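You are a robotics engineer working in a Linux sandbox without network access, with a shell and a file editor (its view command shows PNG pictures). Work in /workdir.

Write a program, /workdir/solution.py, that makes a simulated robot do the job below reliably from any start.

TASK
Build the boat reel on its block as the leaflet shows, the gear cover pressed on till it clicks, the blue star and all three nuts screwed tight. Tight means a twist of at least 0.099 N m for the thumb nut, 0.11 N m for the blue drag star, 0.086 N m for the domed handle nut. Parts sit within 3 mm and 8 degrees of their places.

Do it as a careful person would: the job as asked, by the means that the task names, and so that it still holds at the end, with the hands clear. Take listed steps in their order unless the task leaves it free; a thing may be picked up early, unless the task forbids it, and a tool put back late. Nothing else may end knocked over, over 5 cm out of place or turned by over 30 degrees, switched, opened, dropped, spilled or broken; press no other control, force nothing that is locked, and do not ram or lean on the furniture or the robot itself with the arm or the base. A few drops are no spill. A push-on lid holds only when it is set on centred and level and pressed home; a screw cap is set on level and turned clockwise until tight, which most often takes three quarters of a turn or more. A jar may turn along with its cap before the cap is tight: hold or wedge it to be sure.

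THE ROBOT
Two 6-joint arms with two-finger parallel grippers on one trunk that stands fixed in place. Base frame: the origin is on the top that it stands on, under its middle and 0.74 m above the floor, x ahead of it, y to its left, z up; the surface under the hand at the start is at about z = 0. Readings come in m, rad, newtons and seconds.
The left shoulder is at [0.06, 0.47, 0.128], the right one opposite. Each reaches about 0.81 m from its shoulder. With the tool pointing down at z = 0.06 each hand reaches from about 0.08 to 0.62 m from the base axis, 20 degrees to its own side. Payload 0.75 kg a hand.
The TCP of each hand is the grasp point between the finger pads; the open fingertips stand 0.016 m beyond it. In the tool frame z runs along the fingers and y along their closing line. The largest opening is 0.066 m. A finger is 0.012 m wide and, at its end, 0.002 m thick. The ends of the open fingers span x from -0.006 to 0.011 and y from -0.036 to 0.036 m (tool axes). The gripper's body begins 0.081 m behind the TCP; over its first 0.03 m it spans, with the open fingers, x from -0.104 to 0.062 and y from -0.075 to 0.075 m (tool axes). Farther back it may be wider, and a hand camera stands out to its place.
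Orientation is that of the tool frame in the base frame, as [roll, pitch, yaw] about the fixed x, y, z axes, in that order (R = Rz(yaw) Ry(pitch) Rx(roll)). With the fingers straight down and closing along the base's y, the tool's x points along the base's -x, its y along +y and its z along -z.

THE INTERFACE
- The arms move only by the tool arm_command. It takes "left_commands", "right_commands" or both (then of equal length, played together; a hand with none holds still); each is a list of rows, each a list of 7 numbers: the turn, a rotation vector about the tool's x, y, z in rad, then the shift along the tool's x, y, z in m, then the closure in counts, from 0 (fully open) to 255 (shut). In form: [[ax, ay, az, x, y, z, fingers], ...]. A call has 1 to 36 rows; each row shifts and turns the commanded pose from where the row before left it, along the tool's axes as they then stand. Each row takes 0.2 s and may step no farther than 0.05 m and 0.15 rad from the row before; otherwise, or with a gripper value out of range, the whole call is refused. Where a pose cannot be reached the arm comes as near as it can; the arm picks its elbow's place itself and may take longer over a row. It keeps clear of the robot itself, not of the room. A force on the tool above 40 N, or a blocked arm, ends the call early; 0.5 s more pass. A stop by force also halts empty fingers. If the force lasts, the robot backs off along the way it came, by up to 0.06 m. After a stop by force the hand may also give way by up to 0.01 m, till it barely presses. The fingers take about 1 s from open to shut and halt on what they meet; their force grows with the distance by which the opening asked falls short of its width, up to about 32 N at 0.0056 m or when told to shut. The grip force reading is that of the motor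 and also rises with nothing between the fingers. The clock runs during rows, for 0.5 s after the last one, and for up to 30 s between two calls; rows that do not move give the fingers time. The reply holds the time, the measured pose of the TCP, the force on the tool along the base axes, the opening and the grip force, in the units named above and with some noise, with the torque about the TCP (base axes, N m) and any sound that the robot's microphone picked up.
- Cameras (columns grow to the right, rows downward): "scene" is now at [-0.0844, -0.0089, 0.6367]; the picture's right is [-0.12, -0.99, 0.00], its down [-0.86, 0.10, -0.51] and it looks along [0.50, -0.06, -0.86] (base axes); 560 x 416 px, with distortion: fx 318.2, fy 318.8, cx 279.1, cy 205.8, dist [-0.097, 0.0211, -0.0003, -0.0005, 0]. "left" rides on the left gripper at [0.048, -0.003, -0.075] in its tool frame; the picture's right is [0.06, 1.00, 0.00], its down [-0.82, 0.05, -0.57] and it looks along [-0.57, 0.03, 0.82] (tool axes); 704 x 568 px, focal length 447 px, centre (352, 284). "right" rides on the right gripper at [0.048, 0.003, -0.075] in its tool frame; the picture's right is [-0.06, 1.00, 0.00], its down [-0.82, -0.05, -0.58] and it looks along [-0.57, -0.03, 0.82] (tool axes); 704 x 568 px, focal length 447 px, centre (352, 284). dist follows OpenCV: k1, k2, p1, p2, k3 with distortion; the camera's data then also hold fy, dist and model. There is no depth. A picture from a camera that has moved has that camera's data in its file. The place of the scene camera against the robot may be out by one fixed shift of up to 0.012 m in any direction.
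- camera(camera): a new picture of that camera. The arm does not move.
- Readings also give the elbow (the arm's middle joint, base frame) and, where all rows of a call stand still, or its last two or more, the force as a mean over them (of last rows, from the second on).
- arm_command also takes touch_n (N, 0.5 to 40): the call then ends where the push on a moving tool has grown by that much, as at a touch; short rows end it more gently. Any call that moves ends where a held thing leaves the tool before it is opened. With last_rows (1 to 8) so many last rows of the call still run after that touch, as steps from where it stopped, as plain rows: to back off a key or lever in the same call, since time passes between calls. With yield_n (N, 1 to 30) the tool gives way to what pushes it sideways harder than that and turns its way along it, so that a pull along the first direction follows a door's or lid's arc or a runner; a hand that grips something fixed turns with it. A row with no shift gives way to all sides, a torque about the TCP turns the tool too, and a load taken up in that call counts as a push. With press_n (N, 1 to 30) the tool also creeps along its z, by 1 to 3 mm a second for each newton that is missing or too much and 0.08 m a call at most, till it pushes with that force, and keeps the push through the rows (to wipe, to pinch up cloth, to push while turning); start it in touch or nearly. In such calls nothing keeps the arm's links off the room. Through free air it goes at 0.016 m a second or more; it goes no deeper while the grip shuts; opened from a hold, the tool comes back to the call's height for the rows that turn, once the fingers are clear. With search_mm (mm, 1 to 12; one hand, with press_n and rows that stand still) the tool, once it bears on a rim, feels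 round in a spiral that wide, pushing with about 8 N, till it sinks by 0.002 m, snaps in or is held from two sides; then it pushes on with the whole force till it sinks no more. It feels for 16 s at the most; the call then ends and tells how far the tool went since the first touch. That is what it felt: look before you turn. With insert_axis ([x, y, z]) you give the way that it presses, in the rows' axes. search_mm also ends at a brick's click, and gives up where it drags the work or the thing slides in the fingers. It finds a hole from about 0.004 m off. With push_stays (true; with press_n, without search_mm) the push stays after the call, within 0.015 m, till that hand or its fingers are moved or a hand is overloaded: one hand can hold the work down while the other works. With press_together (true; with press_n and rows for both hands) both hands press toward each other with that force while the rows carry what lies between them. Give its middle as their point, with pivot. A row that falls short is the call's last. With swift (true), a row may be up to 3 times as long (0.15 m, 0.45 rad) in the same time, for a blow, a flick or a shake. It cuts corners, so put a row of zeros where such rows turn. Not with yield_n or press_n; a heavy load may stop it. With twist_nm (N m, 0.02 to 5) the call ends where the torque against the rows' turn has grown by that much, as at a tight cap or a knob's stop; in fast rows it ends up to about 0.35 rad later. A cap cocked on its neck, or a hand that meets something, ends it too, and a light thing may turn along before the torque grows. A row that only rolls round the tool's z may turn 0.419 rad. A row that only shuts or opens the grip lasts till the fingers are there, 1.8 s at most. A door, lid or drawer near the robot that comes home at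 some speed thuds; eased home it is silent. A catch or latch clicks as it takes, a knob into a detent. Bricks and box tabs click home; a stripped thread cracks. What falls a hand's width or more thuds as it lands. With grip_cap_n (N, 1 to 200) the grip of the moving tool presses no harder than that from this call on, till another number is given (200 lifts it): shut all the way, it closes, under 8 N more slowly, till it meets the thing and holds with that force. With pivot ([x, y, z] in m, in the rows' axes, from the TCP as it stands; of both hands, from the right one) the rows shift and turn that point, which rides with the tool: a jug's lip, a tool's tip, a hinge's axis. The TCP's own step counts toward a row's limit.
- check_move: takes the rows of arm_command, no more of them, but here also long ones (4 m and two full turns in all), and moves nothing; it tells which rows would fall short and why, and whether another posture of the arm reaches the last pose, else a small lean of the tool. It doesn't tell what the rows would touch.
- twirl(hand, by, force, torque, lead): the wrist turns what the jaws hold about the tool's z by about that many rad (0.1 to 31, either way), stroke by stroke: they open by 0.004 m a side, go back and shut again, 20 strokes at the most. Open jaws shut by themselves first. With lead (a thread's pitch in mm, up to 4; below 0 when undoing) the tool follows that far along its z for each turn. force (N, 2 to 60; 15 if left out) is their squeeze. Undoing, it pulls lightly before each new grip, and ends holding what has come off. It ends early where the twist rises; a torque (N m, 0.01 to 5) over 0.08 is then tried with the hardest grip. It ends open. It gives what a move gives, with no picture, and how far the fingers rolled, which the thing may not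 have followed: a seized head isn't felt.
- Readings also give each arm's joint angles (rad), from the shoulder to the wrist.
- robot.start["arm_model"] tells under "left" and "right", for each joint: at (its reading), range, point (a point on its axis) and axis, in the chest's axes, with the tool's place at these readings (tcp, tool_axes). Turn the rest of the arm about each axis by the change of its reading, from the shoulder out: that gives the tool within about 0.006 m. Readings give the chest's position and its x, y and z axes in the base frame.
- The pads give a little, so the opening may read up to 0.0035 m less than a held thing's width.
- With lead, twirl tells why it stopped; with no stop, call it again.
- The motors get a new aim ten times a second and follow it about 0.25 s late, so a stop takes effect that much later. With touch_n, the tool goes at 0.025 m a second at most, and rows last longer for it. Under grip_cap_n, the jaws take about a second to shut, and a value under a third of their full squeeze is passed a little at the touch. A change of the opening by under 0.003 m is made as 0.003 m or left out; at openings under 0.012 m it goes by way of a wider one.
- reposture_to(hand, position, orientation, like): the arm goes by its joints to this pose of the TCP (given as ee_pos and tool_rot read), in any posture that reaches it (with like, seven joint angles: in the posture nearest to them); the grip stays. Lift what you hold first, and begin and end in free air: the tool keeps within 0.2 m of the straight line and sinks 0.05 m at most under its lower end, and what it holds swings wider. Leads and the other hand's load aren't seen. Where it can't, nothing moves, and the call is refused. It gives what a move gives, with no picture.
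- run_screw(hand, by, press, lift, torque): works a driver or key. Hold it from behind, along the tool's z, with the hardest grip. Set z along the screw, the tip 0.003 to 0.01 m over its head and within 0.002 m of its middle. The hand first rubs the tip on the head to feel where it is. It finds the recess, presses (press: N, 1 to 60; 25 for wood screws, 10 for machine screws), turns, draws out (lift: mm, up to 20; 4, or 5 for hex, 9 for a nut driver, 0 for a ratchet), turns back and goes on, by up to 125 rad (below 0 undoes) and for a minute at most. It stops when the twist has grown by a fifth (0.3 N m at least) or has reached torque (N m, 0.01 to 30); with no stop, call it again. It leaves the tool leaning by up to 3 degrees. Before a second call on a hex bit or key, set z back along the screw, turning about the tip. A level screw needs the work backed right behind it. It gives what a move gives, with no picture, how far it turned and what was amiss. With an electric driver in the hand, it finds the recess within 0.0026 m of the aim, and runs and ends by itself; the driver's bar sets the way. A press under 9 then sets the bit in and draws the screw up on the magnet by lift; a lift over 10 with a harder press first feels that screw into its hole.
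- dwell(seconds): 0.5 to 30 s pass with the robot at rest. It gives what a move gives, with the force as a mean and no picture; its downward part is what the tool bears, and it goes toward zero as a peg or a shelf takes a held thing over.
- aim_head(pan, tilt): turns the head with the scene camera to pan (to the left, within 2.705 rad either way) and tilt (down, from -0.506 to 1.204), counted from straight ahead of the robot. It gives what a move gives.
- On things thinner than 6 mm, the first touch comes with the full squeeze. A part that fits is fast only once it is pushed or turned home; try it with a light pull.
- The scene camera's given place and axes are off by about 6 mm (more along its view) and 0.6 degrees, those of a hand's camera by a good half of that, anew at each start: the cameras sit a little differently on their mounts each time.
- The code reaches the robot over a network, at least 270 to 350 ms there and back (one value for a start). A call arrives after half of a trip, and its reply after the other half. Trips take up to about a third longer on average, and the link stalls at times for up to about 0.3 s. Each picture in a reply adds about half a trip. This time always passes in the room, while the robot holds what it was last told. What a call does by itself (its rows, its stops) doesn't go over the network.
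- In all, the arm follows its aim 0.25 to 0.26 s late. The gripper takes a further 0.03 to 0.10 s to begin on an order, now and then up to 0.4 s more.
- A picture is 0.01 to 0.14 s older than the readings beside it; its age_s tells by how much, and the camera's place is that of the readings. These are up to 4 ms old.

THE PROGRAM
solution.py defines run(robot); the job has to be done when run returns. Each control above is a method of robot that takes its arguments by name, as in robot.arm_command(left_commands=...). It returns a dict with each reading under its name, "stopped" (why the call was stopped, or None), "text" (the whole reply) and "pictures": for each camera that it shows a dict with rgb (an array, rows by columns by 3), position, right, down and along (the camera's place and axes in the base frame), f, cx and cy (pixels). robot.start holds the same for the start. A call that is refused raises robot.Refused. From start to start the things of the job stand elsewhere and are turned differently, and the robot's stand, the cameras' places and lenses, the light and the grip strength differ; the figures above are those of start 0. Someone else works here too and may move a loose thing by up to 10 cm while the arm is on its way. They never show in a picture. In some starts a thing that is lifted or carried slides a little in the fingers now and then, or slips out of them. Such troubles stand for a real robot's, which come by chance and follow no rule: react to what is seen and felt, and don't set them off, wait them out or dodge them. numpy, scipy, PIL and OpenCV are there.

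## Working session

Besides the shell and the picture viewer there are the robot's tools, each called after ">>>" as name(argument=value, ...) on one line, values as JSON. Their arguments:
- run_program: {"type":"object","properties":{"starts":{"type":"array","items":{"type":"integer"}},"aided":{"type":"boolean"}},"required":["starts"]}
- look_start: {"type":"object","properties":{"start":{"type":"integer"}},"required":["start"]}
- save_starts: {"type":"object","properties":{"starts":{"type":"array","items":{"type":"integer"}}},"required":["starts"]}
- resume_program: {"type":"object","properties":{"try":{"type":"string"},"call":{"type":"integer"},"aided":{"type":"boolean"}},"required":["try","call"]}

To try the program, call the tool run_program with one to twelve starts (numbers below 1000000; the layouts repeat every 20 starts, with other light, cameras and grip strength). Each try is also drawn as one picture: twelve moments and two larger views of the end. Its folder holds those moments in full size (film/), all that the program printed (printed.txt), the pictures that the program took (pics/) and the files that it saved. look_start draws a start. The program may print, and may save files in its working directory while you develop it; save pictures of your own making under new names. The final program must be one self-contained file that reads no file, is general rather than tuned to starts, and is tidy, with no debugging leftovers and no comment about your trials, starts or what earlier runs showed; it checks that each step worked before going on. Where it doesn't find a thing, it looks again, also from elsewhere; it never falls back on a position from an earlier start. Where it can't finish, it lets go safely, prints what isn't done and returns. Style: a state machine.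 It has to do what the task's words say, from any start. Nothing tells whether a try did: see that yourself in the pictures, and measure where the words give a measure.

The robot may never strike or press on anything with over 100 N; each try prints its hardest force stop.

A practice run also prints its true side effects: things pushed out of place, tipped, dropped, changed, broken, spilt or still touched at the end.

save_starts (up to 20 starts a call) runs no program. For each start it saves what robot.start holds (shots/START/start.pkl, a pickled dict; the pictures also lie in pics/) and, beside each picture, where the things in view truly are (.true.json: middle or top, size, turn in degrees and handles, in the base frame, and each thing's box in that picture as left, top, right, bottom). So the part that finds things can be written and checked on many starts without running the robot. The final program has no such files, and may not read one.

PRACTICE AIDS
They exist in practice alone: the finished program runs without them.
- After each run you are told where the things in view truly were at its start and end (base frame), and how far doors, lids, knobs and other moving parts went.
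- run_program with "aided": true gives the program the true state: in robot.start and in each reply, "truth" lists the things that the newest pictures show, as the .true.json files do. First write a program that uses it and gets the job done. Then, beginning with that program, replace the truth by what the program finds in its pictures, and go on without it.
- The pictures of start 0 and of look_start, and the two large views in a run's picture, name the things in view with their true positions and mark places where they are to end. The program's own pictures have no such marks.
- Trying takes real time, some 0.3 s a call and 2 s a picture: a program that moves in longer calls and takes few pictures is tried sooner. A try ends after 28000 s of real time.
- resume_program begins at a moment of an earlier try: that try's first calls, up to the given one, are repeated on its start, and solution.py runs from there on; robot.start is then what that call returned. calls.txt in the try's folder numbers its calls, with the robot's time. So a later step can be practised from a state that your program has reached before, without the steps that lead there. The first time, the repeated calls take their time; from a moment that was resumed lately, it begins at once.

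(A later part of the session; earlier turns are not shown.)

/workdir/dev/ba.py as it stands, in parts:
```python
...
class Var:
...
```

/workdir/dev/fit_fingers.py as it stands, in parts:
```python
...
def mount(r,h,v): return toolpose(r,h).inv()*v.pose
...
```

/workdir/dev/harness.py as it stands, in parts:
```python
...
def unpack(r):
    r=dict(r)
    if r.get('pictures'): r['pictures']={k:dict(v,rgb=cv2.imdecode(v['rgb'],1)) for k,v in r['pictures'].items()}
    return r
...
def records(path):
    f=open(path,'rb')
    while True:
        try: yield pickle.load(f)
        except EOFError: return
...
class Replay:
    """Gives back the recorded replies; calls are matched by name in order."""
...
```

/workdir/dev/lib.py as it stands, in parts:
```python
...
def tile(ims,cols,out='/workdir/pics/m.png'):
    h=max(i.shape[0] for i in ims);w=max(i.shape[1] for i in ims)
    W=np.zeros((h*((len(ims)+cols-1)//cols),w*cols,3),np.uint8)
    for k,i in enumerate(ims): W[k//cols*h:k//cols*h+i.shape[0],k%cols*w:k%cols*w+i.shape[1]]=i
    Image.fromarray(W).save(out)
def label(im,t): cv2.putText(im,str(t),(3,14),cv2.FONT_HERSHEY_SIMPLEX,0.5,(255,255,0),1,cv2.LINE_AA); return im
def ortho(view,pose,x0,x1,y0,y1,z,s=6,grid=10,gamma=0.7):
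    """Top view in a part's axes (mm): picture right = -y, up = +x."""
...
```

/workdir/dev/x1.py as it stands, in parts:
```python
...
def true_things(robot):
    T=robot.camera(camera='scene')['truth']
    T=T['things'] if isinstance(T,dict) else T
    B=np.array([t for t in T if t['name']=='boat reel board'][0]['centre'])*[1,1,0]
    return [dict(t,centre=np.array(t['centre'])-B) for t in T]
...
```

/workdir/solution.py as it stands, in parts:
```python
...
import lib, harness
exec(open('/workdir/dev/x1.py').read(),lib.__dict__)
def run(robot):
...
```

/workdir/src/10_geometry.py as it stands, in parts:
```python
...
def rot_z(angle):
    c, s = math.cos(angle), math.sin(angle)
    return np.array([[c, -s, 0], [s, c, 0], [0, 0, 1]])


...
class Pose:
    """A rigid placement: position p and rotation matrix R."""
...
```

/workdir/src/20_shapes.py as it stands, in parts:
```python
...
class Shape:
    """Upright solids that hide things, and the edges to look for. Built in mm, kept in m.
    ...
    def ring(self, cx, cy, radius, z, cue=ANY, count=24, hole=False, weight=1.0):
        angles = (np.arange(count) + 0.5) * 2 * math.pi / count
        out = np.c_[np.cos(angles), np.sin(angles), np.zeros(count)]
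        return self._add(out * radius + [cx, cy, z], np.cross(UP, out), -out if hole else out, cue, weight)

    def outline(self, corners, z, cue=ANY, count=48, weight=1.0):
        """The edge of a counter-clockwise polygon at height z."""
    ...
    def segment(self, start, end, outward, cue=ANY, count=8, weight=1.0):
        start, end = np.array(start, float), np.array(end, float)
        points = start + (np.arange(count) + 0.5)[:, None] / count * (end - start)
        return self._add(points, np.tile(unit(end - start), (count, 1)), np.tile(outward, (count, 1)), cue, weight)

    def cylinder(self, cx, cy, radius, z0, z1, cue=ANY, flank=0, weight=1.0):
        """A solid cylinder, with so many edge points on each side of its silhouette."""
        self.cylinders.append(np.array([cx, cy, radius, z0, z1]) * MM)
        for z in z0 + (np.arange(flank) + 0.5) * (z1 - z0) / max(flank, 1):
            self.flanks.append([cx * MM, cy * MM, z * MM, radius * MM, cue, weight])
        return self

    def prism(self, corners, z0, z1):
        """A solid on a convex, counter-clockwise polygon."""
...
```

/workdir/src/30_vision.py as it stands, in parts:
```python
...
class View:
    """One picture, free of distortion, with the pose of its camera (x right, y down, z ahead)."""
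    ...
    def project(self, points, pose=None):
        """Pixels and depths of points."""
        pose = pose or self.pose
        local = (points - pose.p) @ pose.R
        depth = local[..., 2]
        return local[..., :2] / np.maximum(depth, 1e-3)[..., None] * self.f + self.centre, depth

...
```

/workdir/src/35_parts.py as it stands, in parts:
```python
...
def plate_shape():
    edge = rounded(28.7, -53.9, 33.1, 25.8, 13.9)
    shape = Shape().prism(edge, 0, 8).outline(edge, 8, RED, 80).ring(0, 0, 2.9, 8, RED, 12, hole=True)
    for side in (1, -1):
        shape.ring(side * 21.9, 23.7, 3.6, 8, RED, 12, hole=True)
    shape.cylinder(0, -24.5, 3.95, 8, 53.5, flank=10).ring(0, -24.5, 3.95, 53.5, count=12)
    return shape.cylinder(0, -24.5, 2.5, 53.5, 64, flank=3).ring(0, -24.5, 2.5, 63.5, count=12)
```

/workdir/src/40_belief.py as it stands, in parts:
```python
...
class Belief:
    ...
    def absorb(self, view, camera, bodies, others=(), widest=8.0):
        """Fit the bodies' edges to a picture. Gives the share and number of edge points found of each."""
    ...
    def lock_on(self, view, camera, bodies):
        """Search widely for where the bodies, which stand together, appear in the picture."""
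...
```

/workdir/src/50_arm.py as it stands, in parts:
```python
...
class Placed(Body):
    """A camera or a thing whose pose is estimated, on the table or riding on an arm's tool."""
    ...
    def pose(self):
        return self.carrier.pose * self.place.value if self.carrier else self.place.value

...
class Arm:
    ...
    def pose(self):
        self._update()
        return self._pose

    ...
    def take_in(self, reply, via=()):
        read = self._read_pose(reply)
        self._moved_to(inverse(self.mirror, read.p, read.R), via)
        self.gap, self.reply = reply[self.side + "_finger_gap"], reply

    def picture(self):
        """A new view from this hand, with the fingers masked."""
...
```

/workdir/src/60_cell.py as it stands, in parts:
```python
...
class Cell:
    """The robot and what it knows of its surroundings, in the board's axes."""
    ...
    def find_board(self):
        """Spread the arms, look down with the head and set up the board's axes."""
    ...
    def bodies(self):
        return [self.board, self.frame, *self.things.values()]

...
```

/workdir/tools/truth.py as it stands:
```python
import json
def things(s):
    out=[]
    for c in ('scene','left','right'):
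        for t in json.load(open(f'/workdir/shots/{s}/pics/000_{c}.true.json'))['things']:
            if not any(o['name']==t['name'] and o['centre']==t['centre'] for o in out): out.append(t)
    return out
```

>>> run_program(starts=[5,2,19], aided=true)

```text
start 5: the program crashed; ended at 10 s after 5 calls; force stops 0; side effects: none; picture: runs/012_start5/film.png
truly, at the start (base frame, m): spool with yellow line middle [0.234, 0.262, 0.02], turned 136.0 degrees; side plate middle [0.29, 0.128, 0.053], turned -90.0 degrees; steel pinion middle [0.412, -0.086, 0.021], turned -72.0 degrees; brass main gear middle [0.38, 0.12, 0.019], turned -90.0 degrees; black drag disc middle [0.375, 0.035, 0.023], turned -90.0 degrees; steel drag disc middle [0.375, -0.05, 0.023], turned -90.0 degrees; brass spacer sleeve middle [0.272, -0.231, 0.022], turned -118.0 degrees; crank handle middle [0.37, -0.2, 0.034], turned -90.0 degrees; thumb nut middle [0.3, 0.215, 0.022], turned 178.0 degrees; thumb nut middle [0.426, 0.076, 0.022], turned -134.0 degrees; black gear cover middle [0.096, -0.22, 0.011], turned -29.0 degrees; blue drag star middle [0.19, -0.246, 0.026], turned -90.0 degrees; domed handle nut middle [0.428, -0.219, 0.021], turned 153.0 degrees; boat reel frame middle [0.23, -0.058, 0.061], turned -90.0 degrees; boat reel board middle [0.29, -0.05, 0.013], turned -90.0 degrees; boat reel leaflet middle [0.561, -0.103, 0.133], turned -91.0 degrees
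truly, at the end (base frame, m): spool with yellow line middle [0.234, 0.262, 0.02], turned 136.0 degrees; side plate middle [0.29, 0.128, 0.053], turned -90.0 degrees; steel pinion middle [0.412, -0.086, 0.021], turned -72.0 degrees; brass main gear middle [0.38, 0.12, 0.019], turned -90.0 degrees; black drag disc middle [0.375, 0.035, 0.023], turned -90.0 degrees; steel drag disc middle [0.375, -0.05, 0.023], turned -90.0 degrees; brass spacer sleeve middle [0.272, -0.231, 0.022], turned -118.0 degrees; crank handle middle [0.37, -0.2, 0.034], turned -90.0 degrees; thumb nut middle [0.3, 0.215, 0.022], turned 178.0 degrees; thumb nut middle [0.426, 0.076, 0.022], turned -134.0 degrees; black gear cover middle [0.096, -0.22, 0.011], turned -29.0 degrees; blue drag star middle [0.19, -0.246, 0.026], turned -90.0 degrees; domed handle nut middle [0.428, -0.219, 0.021], turned 153.0 degrees
Traceback (most recent call last):
  File "solution.py", line 6, in run
    lib.explore(harness.Recorder(robot))
    ~~~~~~~~~~~^^^^^^^^^^^^^^^^^^^^^^^^^
  File "<string>", line 11, in explore
  File "<string>", line 8, in true_things
IndexError: list index out of range

start 2: the program crashed; ended at 10 s after 5 calls; force stops 0; side effects: none; picture: runs/012_start2/film.png
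truly, at the start (base frame, m): spool with yellow line middle [0.113, 0.278, 0.026], turned -108.0 degrees; side plate middle [0.29, 0.178, 0.053], turned -90.0 degrees; steel pinion middle [0.356, -0.069, 0.021], turned -148.0 degrees; brass main gear middle [0.38, 0.17, 0.019], turned -90.0 degrees; black drag disc middle [0.375, 0.085, 0.023], turned -90.0 degrees; steel drag disc middle [0.375, 0.0, 0.023], turned -90.0 degrees; brass spacer sleeve middle [0.303, -0.262, 0.022], turned -141.0 degrees; crank handle middle [0.37, -0.15, 0.034], turned -90.0 degrees; thumb nut middle [0.234, 0.274, 0.022], turned -179.0 degrees; thumb nut middle [0.423, 0.152, 0.022], turned -40.0 degrees; black gear cover middle [0.213, -0.305, 0.011], turned 161.0 degrees; blue drag star middle [0.19, -0.196, 0.026], turned -90.0 degrees; domed handle nut middle [0.122, -0.196, 0.007], turned 45.0 degrees; boat reel frame middle [0.23, -0.008, 0.061], turned -90.0 degrees; boat reel board middle [0.29, 0.0, 0.013], turned -90.0 degrees; boat reel leaflet middle [0.572, 0.016, 0.133], turned -89.0 degrees
truly, at the end (base frame, m): spool with yellow line middle [0.113, 0.278, 0.026], turned -108.0 degrees; side plate middle [0.29, 0.178, 0.053], turned -90.0 degrees; steel pinion middle [0.356, -0.069, 0.021], turned -148.0 degrees; brass main gear middle [0.38, 0.17, 0.019], turned -90.0 degrees; black drag disc middle [0.375, 0.085, 0.023], turned -90.0 degrees; steel drag disc middle [0.375, 0.0, 0.023], turned -90.0 degrees; brass spacer sleeve middle [0.303, -0.262, 0.022], turned -141.0 degrees; crank handle middle [0.37, -0.15, 0.034], turned -90.0 degrees; thumb nut middle [0.234, 0.274, 0.022], turned -179.0 degrees; thumb nut middle [0.423, 0.152, 0.022], turned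 -40.0 degrees; black gear cover middle [0.213, -0.305, 0.011], turned 161.0 degrees; blue drag star middle [0.19, -0.196, 0.026], turned -90.0 degrees; domed handle nut middle [0.122, -0.196, 0.007], turned 45.0 degrees
Traceback (most recent call last):
  File "solution.py", line 6, in run
    lib.explore(harness.Recorder(robot))
    ~~~~~~~~~~~^^^^^^^^^^^^^^^^^^^^^^^^^
  File "<string>", line 11, in explore
  File "<string>", line 8, in true_things
IndexError: list index out of range

start 19: the program crashed; ended at 10 s after 5 calls; force stops 0; side effects: none; picture: runs/012_start19/film.png
truly, at the start (base frame, m): spool with yellow line middle [0.459, 0.234, 0.034], turned -146.0 degrees; side plate middle [0.34, 0.178, 0.053], turned -90.0 degrees; steel pinion middle [0.42, -0.06, 0.021], turned 94.0 degrees; brass main gear middle [0.43, 0.17, 0.019], turned -90.0 degrees; black drag disc middle [0.425, 0.085, 0.023], turned -90.0 degrees; steel drag disc middle [0.425, 0.0, 0.023], turned -90.0 degrees; brass spacer sleeve middle [0.194, -0.065, 0.022], turned 0.0 degrees; crank handle middle [0.42, -0.15, 0.034], turned -90.0 degrees; thumb nut middle [0.314, 0.304, 0.008], turned 124.0 degrees; thumb nut middle [0.18, 0.164, 0.007], turned -90.0 degrees; black gear cover middle [0.388, -0.302, 0.018], turned 98.0 degrees; blue drag star middle [0.24, -0.196, 0.026], turned -90.0 degrees; domed handle nut middle [0.284, -0.14, 0.021], turned -158.0 degrees; boat reel frame middle [0.28, -0.008, 0.061], turned -90.0 degrees; boat reel board middle [0.34, 0.0, 0.013], turned -90.0 degrees; boat reel leaflet middle [0.61, -0.006, 0.133], turned -90.0 degrees
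truly, at the end (base frame, m): spool with yellow line middle [0.459, 0.234, 0.034], turned -146.0 degrees; side plate middle [0.34, 0.178, 0.053], turned -90.0 degrees; steel pinion middle [0.42, -0.06, 0.021], turned 94.0 degrees; brass main gear middle [0.43, 0.17, 0.019], turned -90.0 degrees; black drag disc middle [0.425, 0.085, 0.023], turned -90.0 degrees; steel drag disc middle [0.425, 0.0, 0.023], turned -90.0 degrees; brass spacer sleeve middle [0.194, -0.065, 0.022], turned 0.0 degrees; crank handle middle [0.42, -0.15, 0.034], turned -90.0 degrees; thumb nut middle [0.314, 0.304, 0.008], turned 124.0 degrees; thumb nut middle [0.18, 0.164, 0.007], turned -90.0 degrees; black gear cover middle [0.388, -0.302, 0.018], turned 98.0 degrees; blue drag star middle [0.24, -0.196, 0.026], turned -90.0 degrees; domed handle nut middle [0.284, -0.14, 0.021], turned -158.0 degrees
Traceback (most recent call last):
  File "solution.py", line 6, in run
    lib.explore(harness.Recorder(robot))
    ~~~~~~~~~~~^^^^^^^^^^^^^^^^^^^^^^^^^
  File "<string>", line 11, in explore
  File "<string>", line 8, in true_things
IndexError: list index out of range
```

```bash
cd /workdir; python - <<'EOF'
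p='/workdir/dev/x1.py'; s=open(p).read()
s=s.replace("""B=np.array([t for t in T if t['name']=='boat reel board'][0]['centre'])*[1,1,0]""","""B=np.array([t for t in T if t['name']=='steel drag disc'][0]['centre'])*[1,1,0]-[.085,0,0]""")
open(p,'w').write(s)
EOF
```

```text
(no output)
```

>>> run_program(starts=[5,19], aided=true)

```text
start 5: the program ran to its end; ended at 423 s after 144 calls; force stops 0; side effects: none; picture: runs/013_start5/film.png
truly, at the start (base frame, m): spool with yellow line middle [0.234, 0.262, 0.02], turned 136.0 degrees; side plate middle [0.29, 0.128, 0.053], turned -90.0 degrees; steel pinion middle [0.412, -0.086, 0.021], turned -72.0 degrees; brass main gear middle [0.38, 0.12, 0.019], turned -90.0 degrees; black drag disc middle [0.375, 0.035, 0.023], turned -90.0 degrees; steel drag disc middle [0.375, -0.05, 0.023], turned -90.0 degrees; brass spacer sleeve middle [0.272, -0.231, 0.022], turned -118.0 degrees; crank handle middle [0.37, -0.2, 0.034], turned -90.0 degrees; thumb nut middle [0.3, 0.215, 0.022], turned 178.0 degrees; thumb nut middle [0.426, 0.076, 0.022], turned -134.0 degrees; black gear cover middle [0.096, -0.22, 0.011], turned -29.0 degrees; blue drag star middle [0.19, -0.246, 0.026], turned -90.0 degrees; domed handle nut middle [0.428, -0.219, 0.021], turned 153.0 degrees; boat reel frame middle [0.23, -0.058, 0.061], turned -90.0 degrees; boat reel board middle [0.29, -0.05, 0.013], turned -90.0 degrees; boat reel leaflet middle [0.561, -0.103, 0.133], turned -91.0 degrees
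truly, at the end (base frame, m): spool with yellow line middle [0.234, 0.262, 0.02], turned 136.0 degrees; side plate middle [0.29, 0.128, 0.053], turned -90.0 degrees; brass main gear middle [0.38, 0.12, 0.019], turned -90.0 degrees; black drag disc middle [0.375, 0.035, 0.023], turned -90.0 degrees; steel drag disc middle [0.375, -0.05, 0.023], turned -90.0 degrees; brass spacer sleeve middle [0.272, -0.231, 0.022], turned -118.0 degrees; crank handle middle [0.37, -0.2, 0.034], turned -90.0 degrees; thumb nut middle [0.3, 0.215, 0.022], turned 178.0 degrees; thumb nut middle [0.426, 0.076, 0.022], turned -134.0 degrees; black gear cover middle [0.096, -0.22, 0.011], turned -29.0 degrees; blue drag star middle [0.19, -0.246, 0.026], turned -90.0 degrees; domed handle nut middle [0.428, -0.219, 0.021], turned 153.0 degrees

start 19: the program ran to its end; ended at 466 s after 155 calls; force stops 0; side effects: none; picture: runs/013_start19/film.png
truly, at the start (base frame, m): spool with yellow line middle [0.459, 0.234, 0.034], turned -146.0 degrees; side plate middle [0.34, 0.178, 0.053], turned -90.0 degrees; steel pinion middle [0.42, -0.06, 0.021], turned 94.0 degrees; brass main gear middle [0.43, 0.17, 0.019], turned -90.0 degrees; black drag disc middle [0.425, 0.085, 0.023], turned -90.0 degrees; steel drag disc middle [0.425, 0.0, 0.023], turned -90.0 degrees; brass spacer sleeve middle [0.194, -0.065, 0.022], turned 0.0 degrees; crank handle middle [0.42, -0.15, 0.034], turned -90.0 degrees; thumb nut middle [0.314, 0.304, 0.008], turned 124.0 degrees; thumb nut middle [0.18, 0.164, 0.007], turned -90.0 degrees; black gear cover middle [0.388, -0.302, 0.018], turned 98.0 degrees; blue drag star middle [0.24, -0.196, 0.026], turned -90.0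 degrees; domed handle nut middle [0.284, -0.14, 0.021], turned -158.0 degrees; boat reel frame middle [0.28, -0.008, 0.061], turned -90.0 degrees; boat reel board middle [0.34, 0.0, 0.013], turned -90.0 degrees; boat reel leaflet middle [0.61, -0.006, 0.133], turned -90.0 degrees
truly, at the end (base frame, m): spool with yellow line middle [0.43, 0.227, 0.034], turned -146.0 degrees; side plate middle [0.34, 0.178, 0.053], turned -90.0 degrees; steel pinion middle [0.42, -0.06, 0.021], turned 94.0 degrees; brass main gear middle [0.43, 0.17, 0.019], turned -90.0 degrees; black drag disc middle [0.425, 0.085, 0.023], turned -90.0 degrees; steel drag disc middle [0.425, 0.0, 0.023], turned -90.0 degrees; brass spacer sleeve middle [0.194, -0.065, 0.022], turned 0.0 degrees; crank handle middle [0.42, -0.15, 0.034], turned -90.0 degrees; thumb nut middle [0.314, 0.304, 0.008], turned 124.0 degrees; thumb nut middle [0.18, 0.164, 0.007], turned -90.0 degrees; black gear cover middle [0.388, -0.302, 0.018], turned 98.0 degrees; blue drag star middle [0.24, -0.196, 0.026], turned -90.0 degrees; domed handle nut middle [0.284, -0.14, 0.021], turned -158.0 degrees
```

```bash
cd /workdir; cat > dev/views.py <<'EOF'
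from lib import *
from harness import *
def load_views(run):
    L=list(records(f'/workdir/runs/{run}/rec.pkl')); out=[]
    for t,side,n,(p,R),free in pickle.load(open(f'/workdir/runs/{run}/views.pkl','rb')):
        v=View(unpack(L[n][2])['pictures'][side]); v.pose=Pose(p,R); v.free=free; v.t=t; v.side=side; out.append(v)
    return out
def crop(v,point,half,size=200,gamma=0.75):
    px,d=v.project(np.array([point])); r=half*v.f/d[0]
    g=np.linspace(-r,r,size); P=px[0]+np.stack(np.meshgrid(g,g),-1)
    return (255*(np.clip(cv2.remap(v.rgb,P[...,0].astype(np.float32),P[...,1].astype(np.float32),cv2.INTER_CUBIC),0,255)/255)**gamma).astype(np.uint8).copy()
EOF
cat > /tmp/t.py <<'EOF'
import sys; sys.path.insert(0,'/workdir/dev')
from views import *
V=load_views('013_start5')+load_views('013_start19')
ims=[label(crop(v,v.t['centre'],max(v.t['size'])*0.85,size=230),str(i)+v.t['name'][:14]) for i,v in enumerate(V) if max(v.t['size'])<0.02]
tile(ims,8); print(len(V),len(ims))
EOF
python /tmp/t.py
```

```text
93 32
```

View /workdir/pics/m.png

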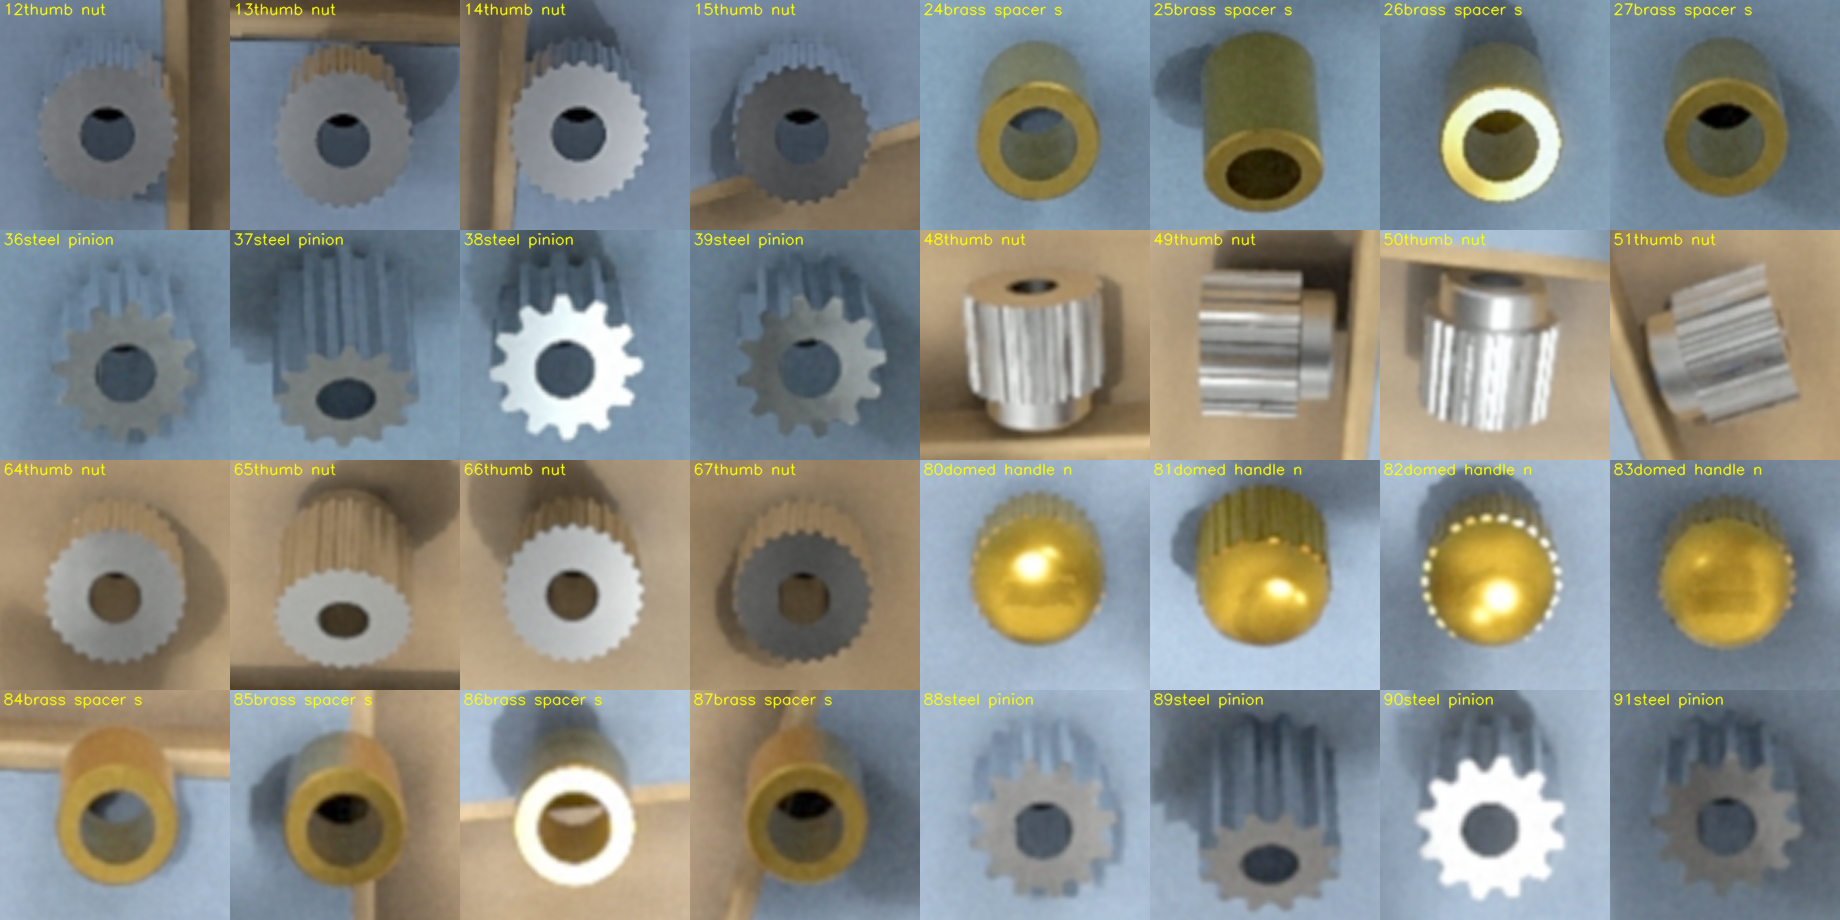

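```bash
cd /workdir; cat > /tmp/t.py <<'EOF'
import sys; sys.path.insert(0,'/workdir/dev')
from views import *
V=load_views('013_start5')+load_views('013_start19')
ims=[label(crop(v,v.t['centre'],max(v.t['size'])*0.75,size=230),str(i)+v.t['name'][:14]) for i,v in enumerate(V) if max(v.t['size'])>0.02 and (i<48 or v.t['name'][:5] in('spool','black') and 'disc' not in v.t['name'])]
tile(ims,8); print(len(V),len(ims))
EOF
python /tmp/t.py
```

```text
93 44
```

View /workdir/pics/m.png

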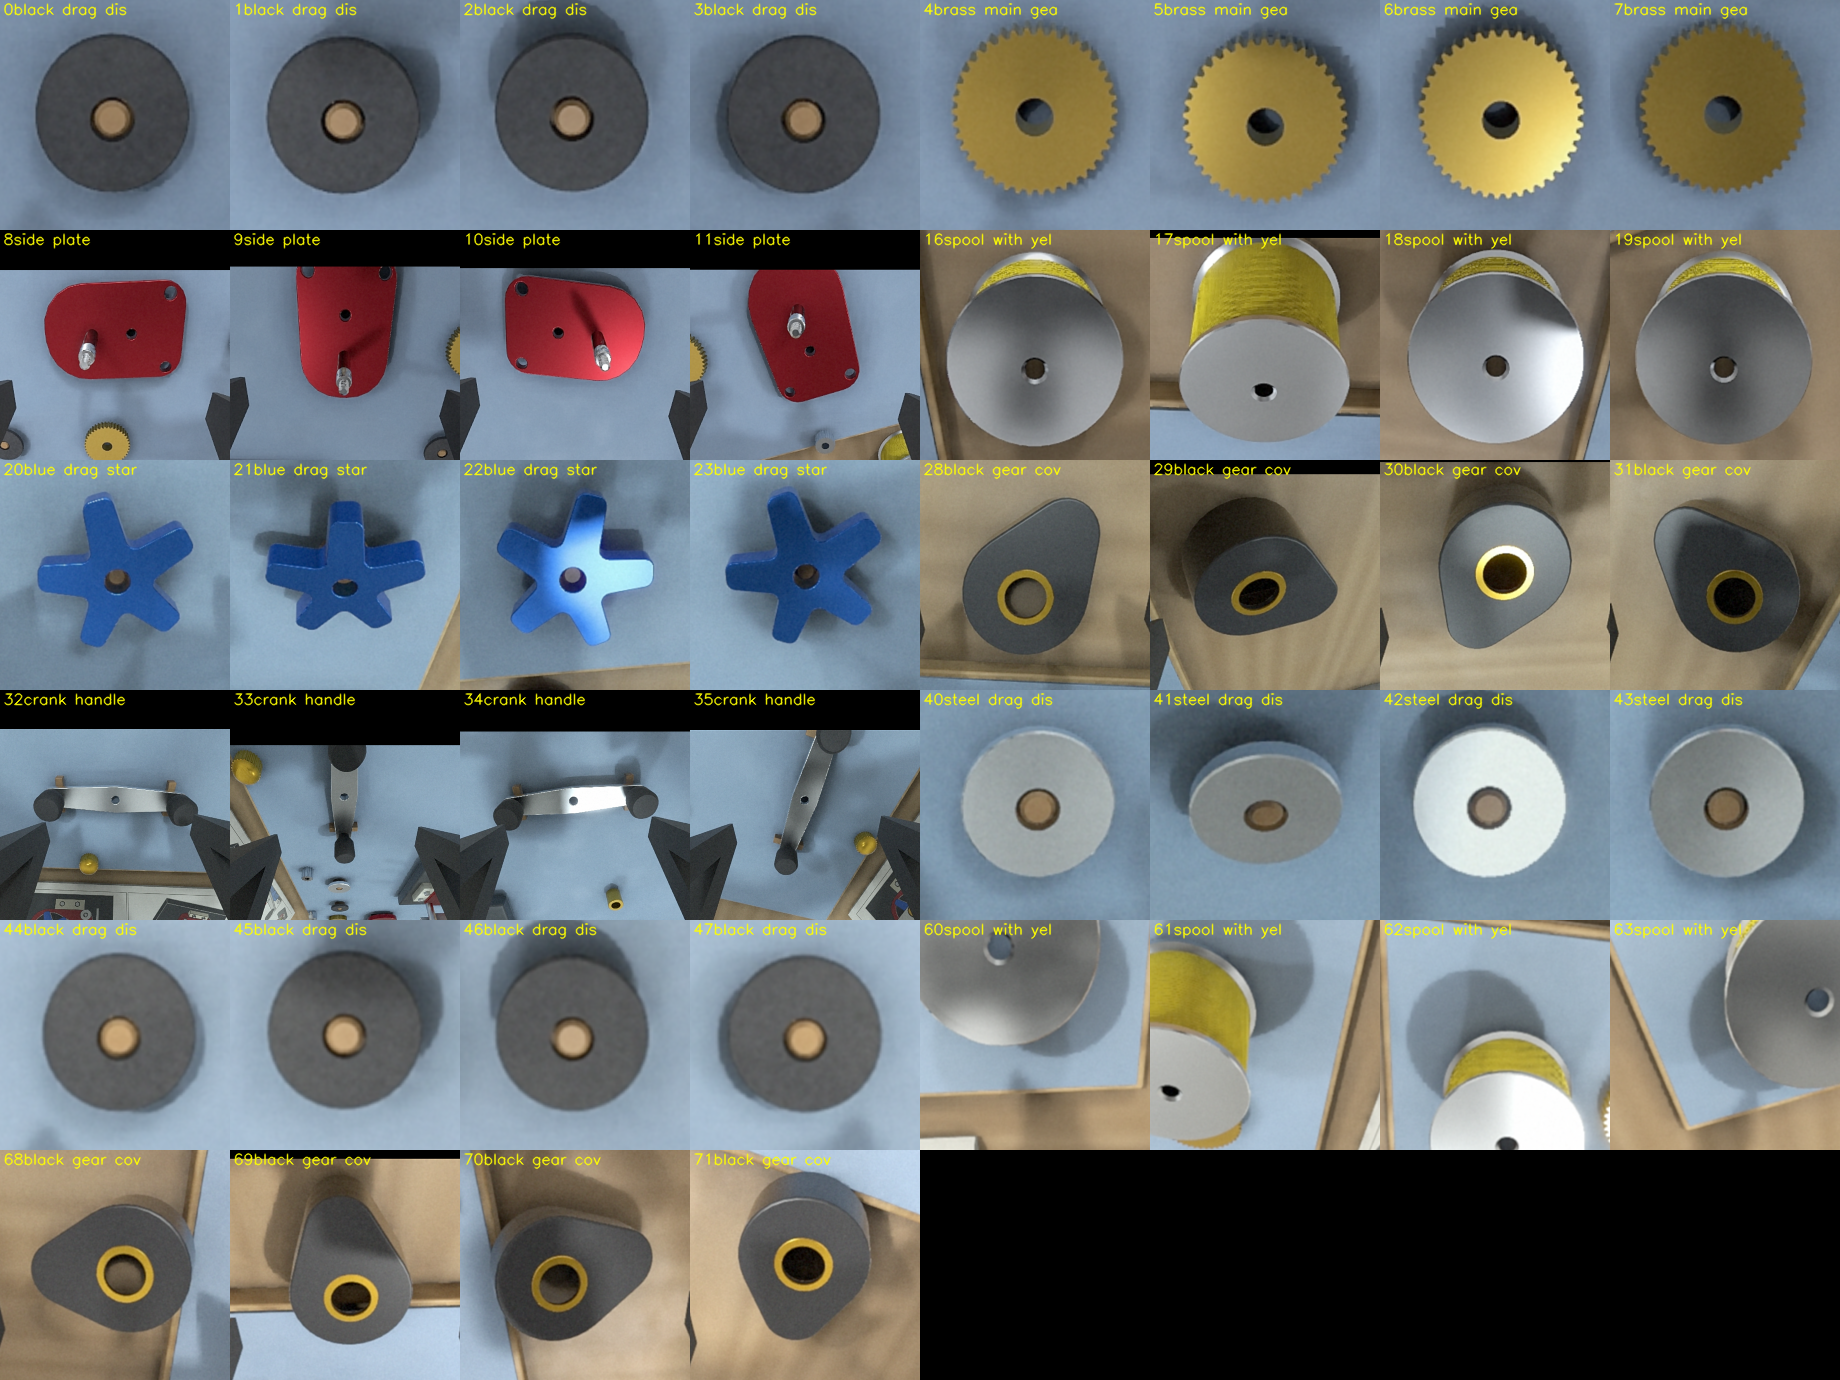

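```bash
cd /workdir; cat > dev/track.py <<'EOF'
from views import *
def track(run):
    """Runs the filter over a recorded run that begins with find_board and calibrate; gives all hand views."""
    R=Replay(f'/workdir/runs/{run}/rec.pkl'); cell=Cell(R); cell.find_board()
    cell.things['plate']=Placed(cell.belief,plate_shape(),Pose([0,.1895,.021]),[1*MM,1*MM,.3*MM,.1*DEG,.1*DEG,1*DEG])
    out=[]; seen={'left':0,'right':0}
    while R.n+1<len(R.L):
        name,kw,r=R.L[R.n+1]
        if name=='camera' and kw['camera']!='scene':
            arm=cell.arms[kw['camera']]; v=arm.picture(); seen[arm.side]+=1
            if seen[arm.side]==1: v.free[:]=True; cell.belief.absorb(v,arm.camera,[arm.fingers],widest=18); continue
            if seen[arm.side]==2: cell.belief.lock_on(v,arm.camera,cell.bodies())
            cell.belief.absorb(v,arm.camera,cell.bodies()); v.q=arm.q; v.side=arm.side; v.n=R.n; v.run=run; v.gap=arm.gap; v.mount=arm.camera.place.value; v.play=arm.play; out.append(v)
        else:
            R.n+=1
            for h,a in cell.arms.items():
                if h+'_commands' in kw or kw.get('hand')==h: a.take_in(r)
    return out,cell
EOF
cat > dev/model1.py <<'EOF'
from model0 import *
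G1=dict(pickle.load(open('/workdir/dev/d3.pkl','rb'))[0])
for k in ('rr','lr','cx0','gr','gh','sdr','sdh'): G1.pop(k)
G1.update(er=2.5,ez=64,f3=37,f4=39,wr=4.56,
 gear_r=17.5,gear_h=4.2,gear_z=9,bd_r=15,bd_h=4.3,bd_z=4,sd_r=15,sd_h=4.3,sd_z=4,
 sp_r=24.3,sp_z=39.6,sp_c=3.6,sp_h=2.6,sp_l=22.5,sp_f=1.5,pin_r=5.9,pin_h=2.7,pin_z=13,nut_r=7.7,nut_h=3.1,nut_z=15,nut_c=6,nut_k=3.7,
 sl_r=7,sl_h=4.5,sl_z=16,dom_r=7.7,dom_k=10,cov_r=23.5,cov_s=12,cov_d=24.5,cov_z=22,cov_b=10,cov_h=7.5,cov_bz=22.5,
 st_r=26.5,st_w=3.8,st_i=11,st_v=5.3,st_h=4.1,st_z=9,cr_z=4,cr_w=8.5,cr_e=6,cr_h=2.9,cr_k=42,cr_kr=6.5,cr_kz=26)
def gear(g): return Shape().cylinder(0,0,g['gear_r'],0,g['gear_z']).ring(0,0,g['gear_r'],g['gear_z'],BRASS,48).ring(0,0,g['gear_h'],g['gear_z'],BRASS,16,hole=True)
def bdisc(g): return Shape().cylinder(0,0,g['bd_r'],0,g['bd_z']).ring(0,0,g['bd_r'],g['bd_z'],DARK,32).ring(0,0,g['bd_r'],0.2,DARK,32)
def sdisc(g): return Shape().cylinder(0,0,g['sd_r'],0,g['sd_z']).ring(0,0,g['sd_r'],g['sd_z'],ANY,32).ring(0,0,g['sd_h'],g['sd_z'],LIGHT,16,hole=True)
def spool(g):
    z=g['sp_z']; f=g['sp_f']
    return Shape().cylinder(0,0,g['sp_r'],0,f).cylinder(0,0,g['sp_l'],f,z-f,BRASS,8).cylinder(0,0,g['sp_r'],z-f,z).ring(0,0,g['sp_r'],z,ANY,48).ring(0,0,g['sp_c'],z,ANY,16,hole=True).ring(0,0,g['sp_l'],f+.1,BRASS,40).ring(0,0,g['sp_r'],0.3,ANY,40)
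def pinion(g): return Shape().cylinder(0,0,g['pin_r'],0,g['pin_z'],ANY,4).ring(0,0,g['pin_r'],g['pin_z'],ANY,24).ring(0,0,g['pin_h'],g['pin_z'],ANY,20,hole=True)
def nut(g):
    k=g['nut_k'];z=g['nut_z']
    return Shape().cylinder(0,0,g['nut_r'],k,z,ANY,5).cylinder(0,0,g['nut_c'],0,k,ANY,2).ring(0,0,g['nut_r'],z,ANY,32).ring(0,0,g['nut_h'],z,ANY,20,hole=True).ring(0,0,g['nut_r'],k,ANY,24).ring(0,0,g['nut_c'],0,ANY,20)
def sleeve(g): return Shape().cylinder(0,0,g['sl_r'],0,g['sl_z'],BRASS,5).ring(0,0,g['sl_r'],g['sl_z'],ANY,32).ring(0,0,g['sl_h'],g['sl_z'],ANY,20,hole=True).ring(0,0,g['sl_r'],0,ANY,24)
def dome(g): return Shape().cylinder(0,0,g['dom_r'],0,g['dom_k'],BRASS,4).ring(0,0,g['dom_r'],g['dom_k'],BRASS,32).ring(0,0,g['dom_r'],0,ANY,24)
def egg(R,r,d):
    a=math.degrees(math.asin((R-r)/d)); return np.vstack([arc(0,d,r,a,180-a,13),arc(0,0,R,180-a,360+a,29)])
def cover(g):
    o=egg(g['cov_r'],g['cov_s'],g['cov_d'])
    return Shape().prism(o,0,g['cov_z']).outline(o,g['cov_z'],ANY,64).outline(o,0.2,ANY,48).ring(0,0,g['cov_b'],g['cov_bz'],BRASS,24).ring(0,0,g['cov_h'],g['cov_bz'],BRASS,20,hole=True)
def star(g):
    s=Shape().ring(0,0,g['st_h'],g['st_z'],BLUE,16,hole=True)
    for k in range(5):
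        R=rot_z(k*72*DEG); P=np.array([[g['st_i'],-g['st_v'],0],[g['st_r']-1.5,-g['st_w'],0],[g['st_r']-1.5,g['st_w'],0],[g['st_i'],g['st_v'],0]])@R.T
        T=np.array([[g['st_r'],-2.2,0],[g['st_r'],2.2,0]])@R.T
        s.prism(np.vstack([[0,0],P[:2,:2],T[:,:2],P[2:,:2]]),0,g['st_z'])
        for z in (0.2,g['st_z']):
            s.segment(P[0]+z*UP,P[1]+z*UP,-R[:,1],BLUE if z<1 else ANY,5).segment(P[2]+z*UP,P[3]+z*UP,R[:,1],BLUE if z<1 else ANY,5).segment(T[0]+z*UP,T[1]+z*UP,R[:,0],BLUE if z<1 else ANY,3)
    return s
def crank(g):
    z=g['cr_z']; s=Shape().ring(0,0,g['cr_h'],z,ANY,16,hole=True)
    s.prism(np.array([[g['cr_w'],0],[g['cr_e'],42],[-g['cr_e'],42],[-g['cr_w'],0],[-g['cr_e'],-42],[g['cr_e'],-42]]),0,z)
    for y in (1,-1):
        s.cylinder(0,y*g['cr_k'],g['cr_kr'],z+6,g['cr_kz']-2,DARK,3).ring(0,y*g['cr_k'],g['cr_kr']-1,g['cr_kz'],DARK,16)
        for x in (1,-1): s.segment([x*g['cr_w'],0,z],[x*(g['cr_w']+(g['cr_e']-g['cr_w'])*0.8),y*42*.8,z],[x,0,0],ANY,12)
    return s
BUILD={'spool with yellow line':spool,'steel pinion':pinion,'brass main gear':gear,'black drag disc':bdisc,'steel drag disc':sdisc,'brass spacer sleeve':sleeve,'crank handle':crank,'thumb nut':nut,'black gear cover':cover,'blue drag star':star,'domed handle nut':dome,'side plate':plate}
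EOF
cat > dev/fit5.py <<'EOF'
import sys; sys.path.insert(0,'/workdir/dev'); sys.path.insert(0,'/workdir/tools')
from track import *
from model1 import *
from truth import things
obs=[]; parts={}
for run in ('013_start5','013_start19','010_start3','010_start2'):
    V,cell=track(run); s=int(run.split('start')[1]); T=things(s)
    B=np.array([t for t in T if t['name']=='steel drag disc'][0]['centre'])*[1,1,0]-[.085,0,0]
    scene=[(board,Pose()),(frame,Pose(SPINDLE))]
    for t in T:
        n=t['name']
        if n not in BUILD or (t['tilt']>2) or (s==19 and n[:5]=='spool'): continue
        p=np.array(t['centre'])-B; z=t['foot_top_z'][0]; yaw=t['yaw']*DEG+math.pi/2; sig=.4*MM
        if n=='side plate': p[1]+=.0105; sig=1*MM
        if n=='blue drag star': p[1]-=.0025*0; sig=3*MM
        if n=='black gear cover': p-=rot_z(yaw)@[0,.0062,0]; sig=2*MM
        if n in('brass main gear','black drag disc','steel drag disc'): sig=.1*MM
        var=Var(Pose([p[0],p[1],z],rot_z(yaw)),[sig,sig,.2*MM,1e-4,1e-4,1*DEG]); scene.append((BUILD[n],var)); parts[s,n,round(p[0],3)]=var
    if run[:3]=='010': V=[v for i,v in enumerate(V) if i%26<6 or i%4==0]
    for v in V: v.rgb=v.rgb.astype(np.float32); obs.append((v,Var(v.pose,[.003]*3+[1*DEG]*3),scene))
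    print(run,len(V))
pickle.dump(([(v.run,v.n,v.side,v.q,v.play,(v.pose.p,v.pose.R),(v.mount.p,v.mount.R),v.gap) for v,_,_ in obs]),open('dev/d5.pkl','wb'))
ims=[]
for key,z,half in (((5,'blue drag star'),9,35),((5,'black gear cover'),22,45),((5,'crank handle'),4,55),((5,'side plate'),8,60)):
    var=[v for k,v in parts.items() if k[:2]==key][0]
    vs=sorted([o[0] for o in obs if o[0].run=='013_start5'],key=lambda v:np.linalg.norm(v.project(var.pose.p)[0]-[352,120])+2000*np.linalg.norm(v.pose.p-var.pose.p))
    ims.append(ortho(vs[0],var.pose,-half*.7,half*.7,-half,half,z,s=400/half))
tile(ims,2)
EOF
time python dev/fit5.py
```

```text
013_start5 56
013_start19 61
010_start3 22
010_start2 22
real	0m23.229s
user	0m36.756s
sys	0m2.196s
```

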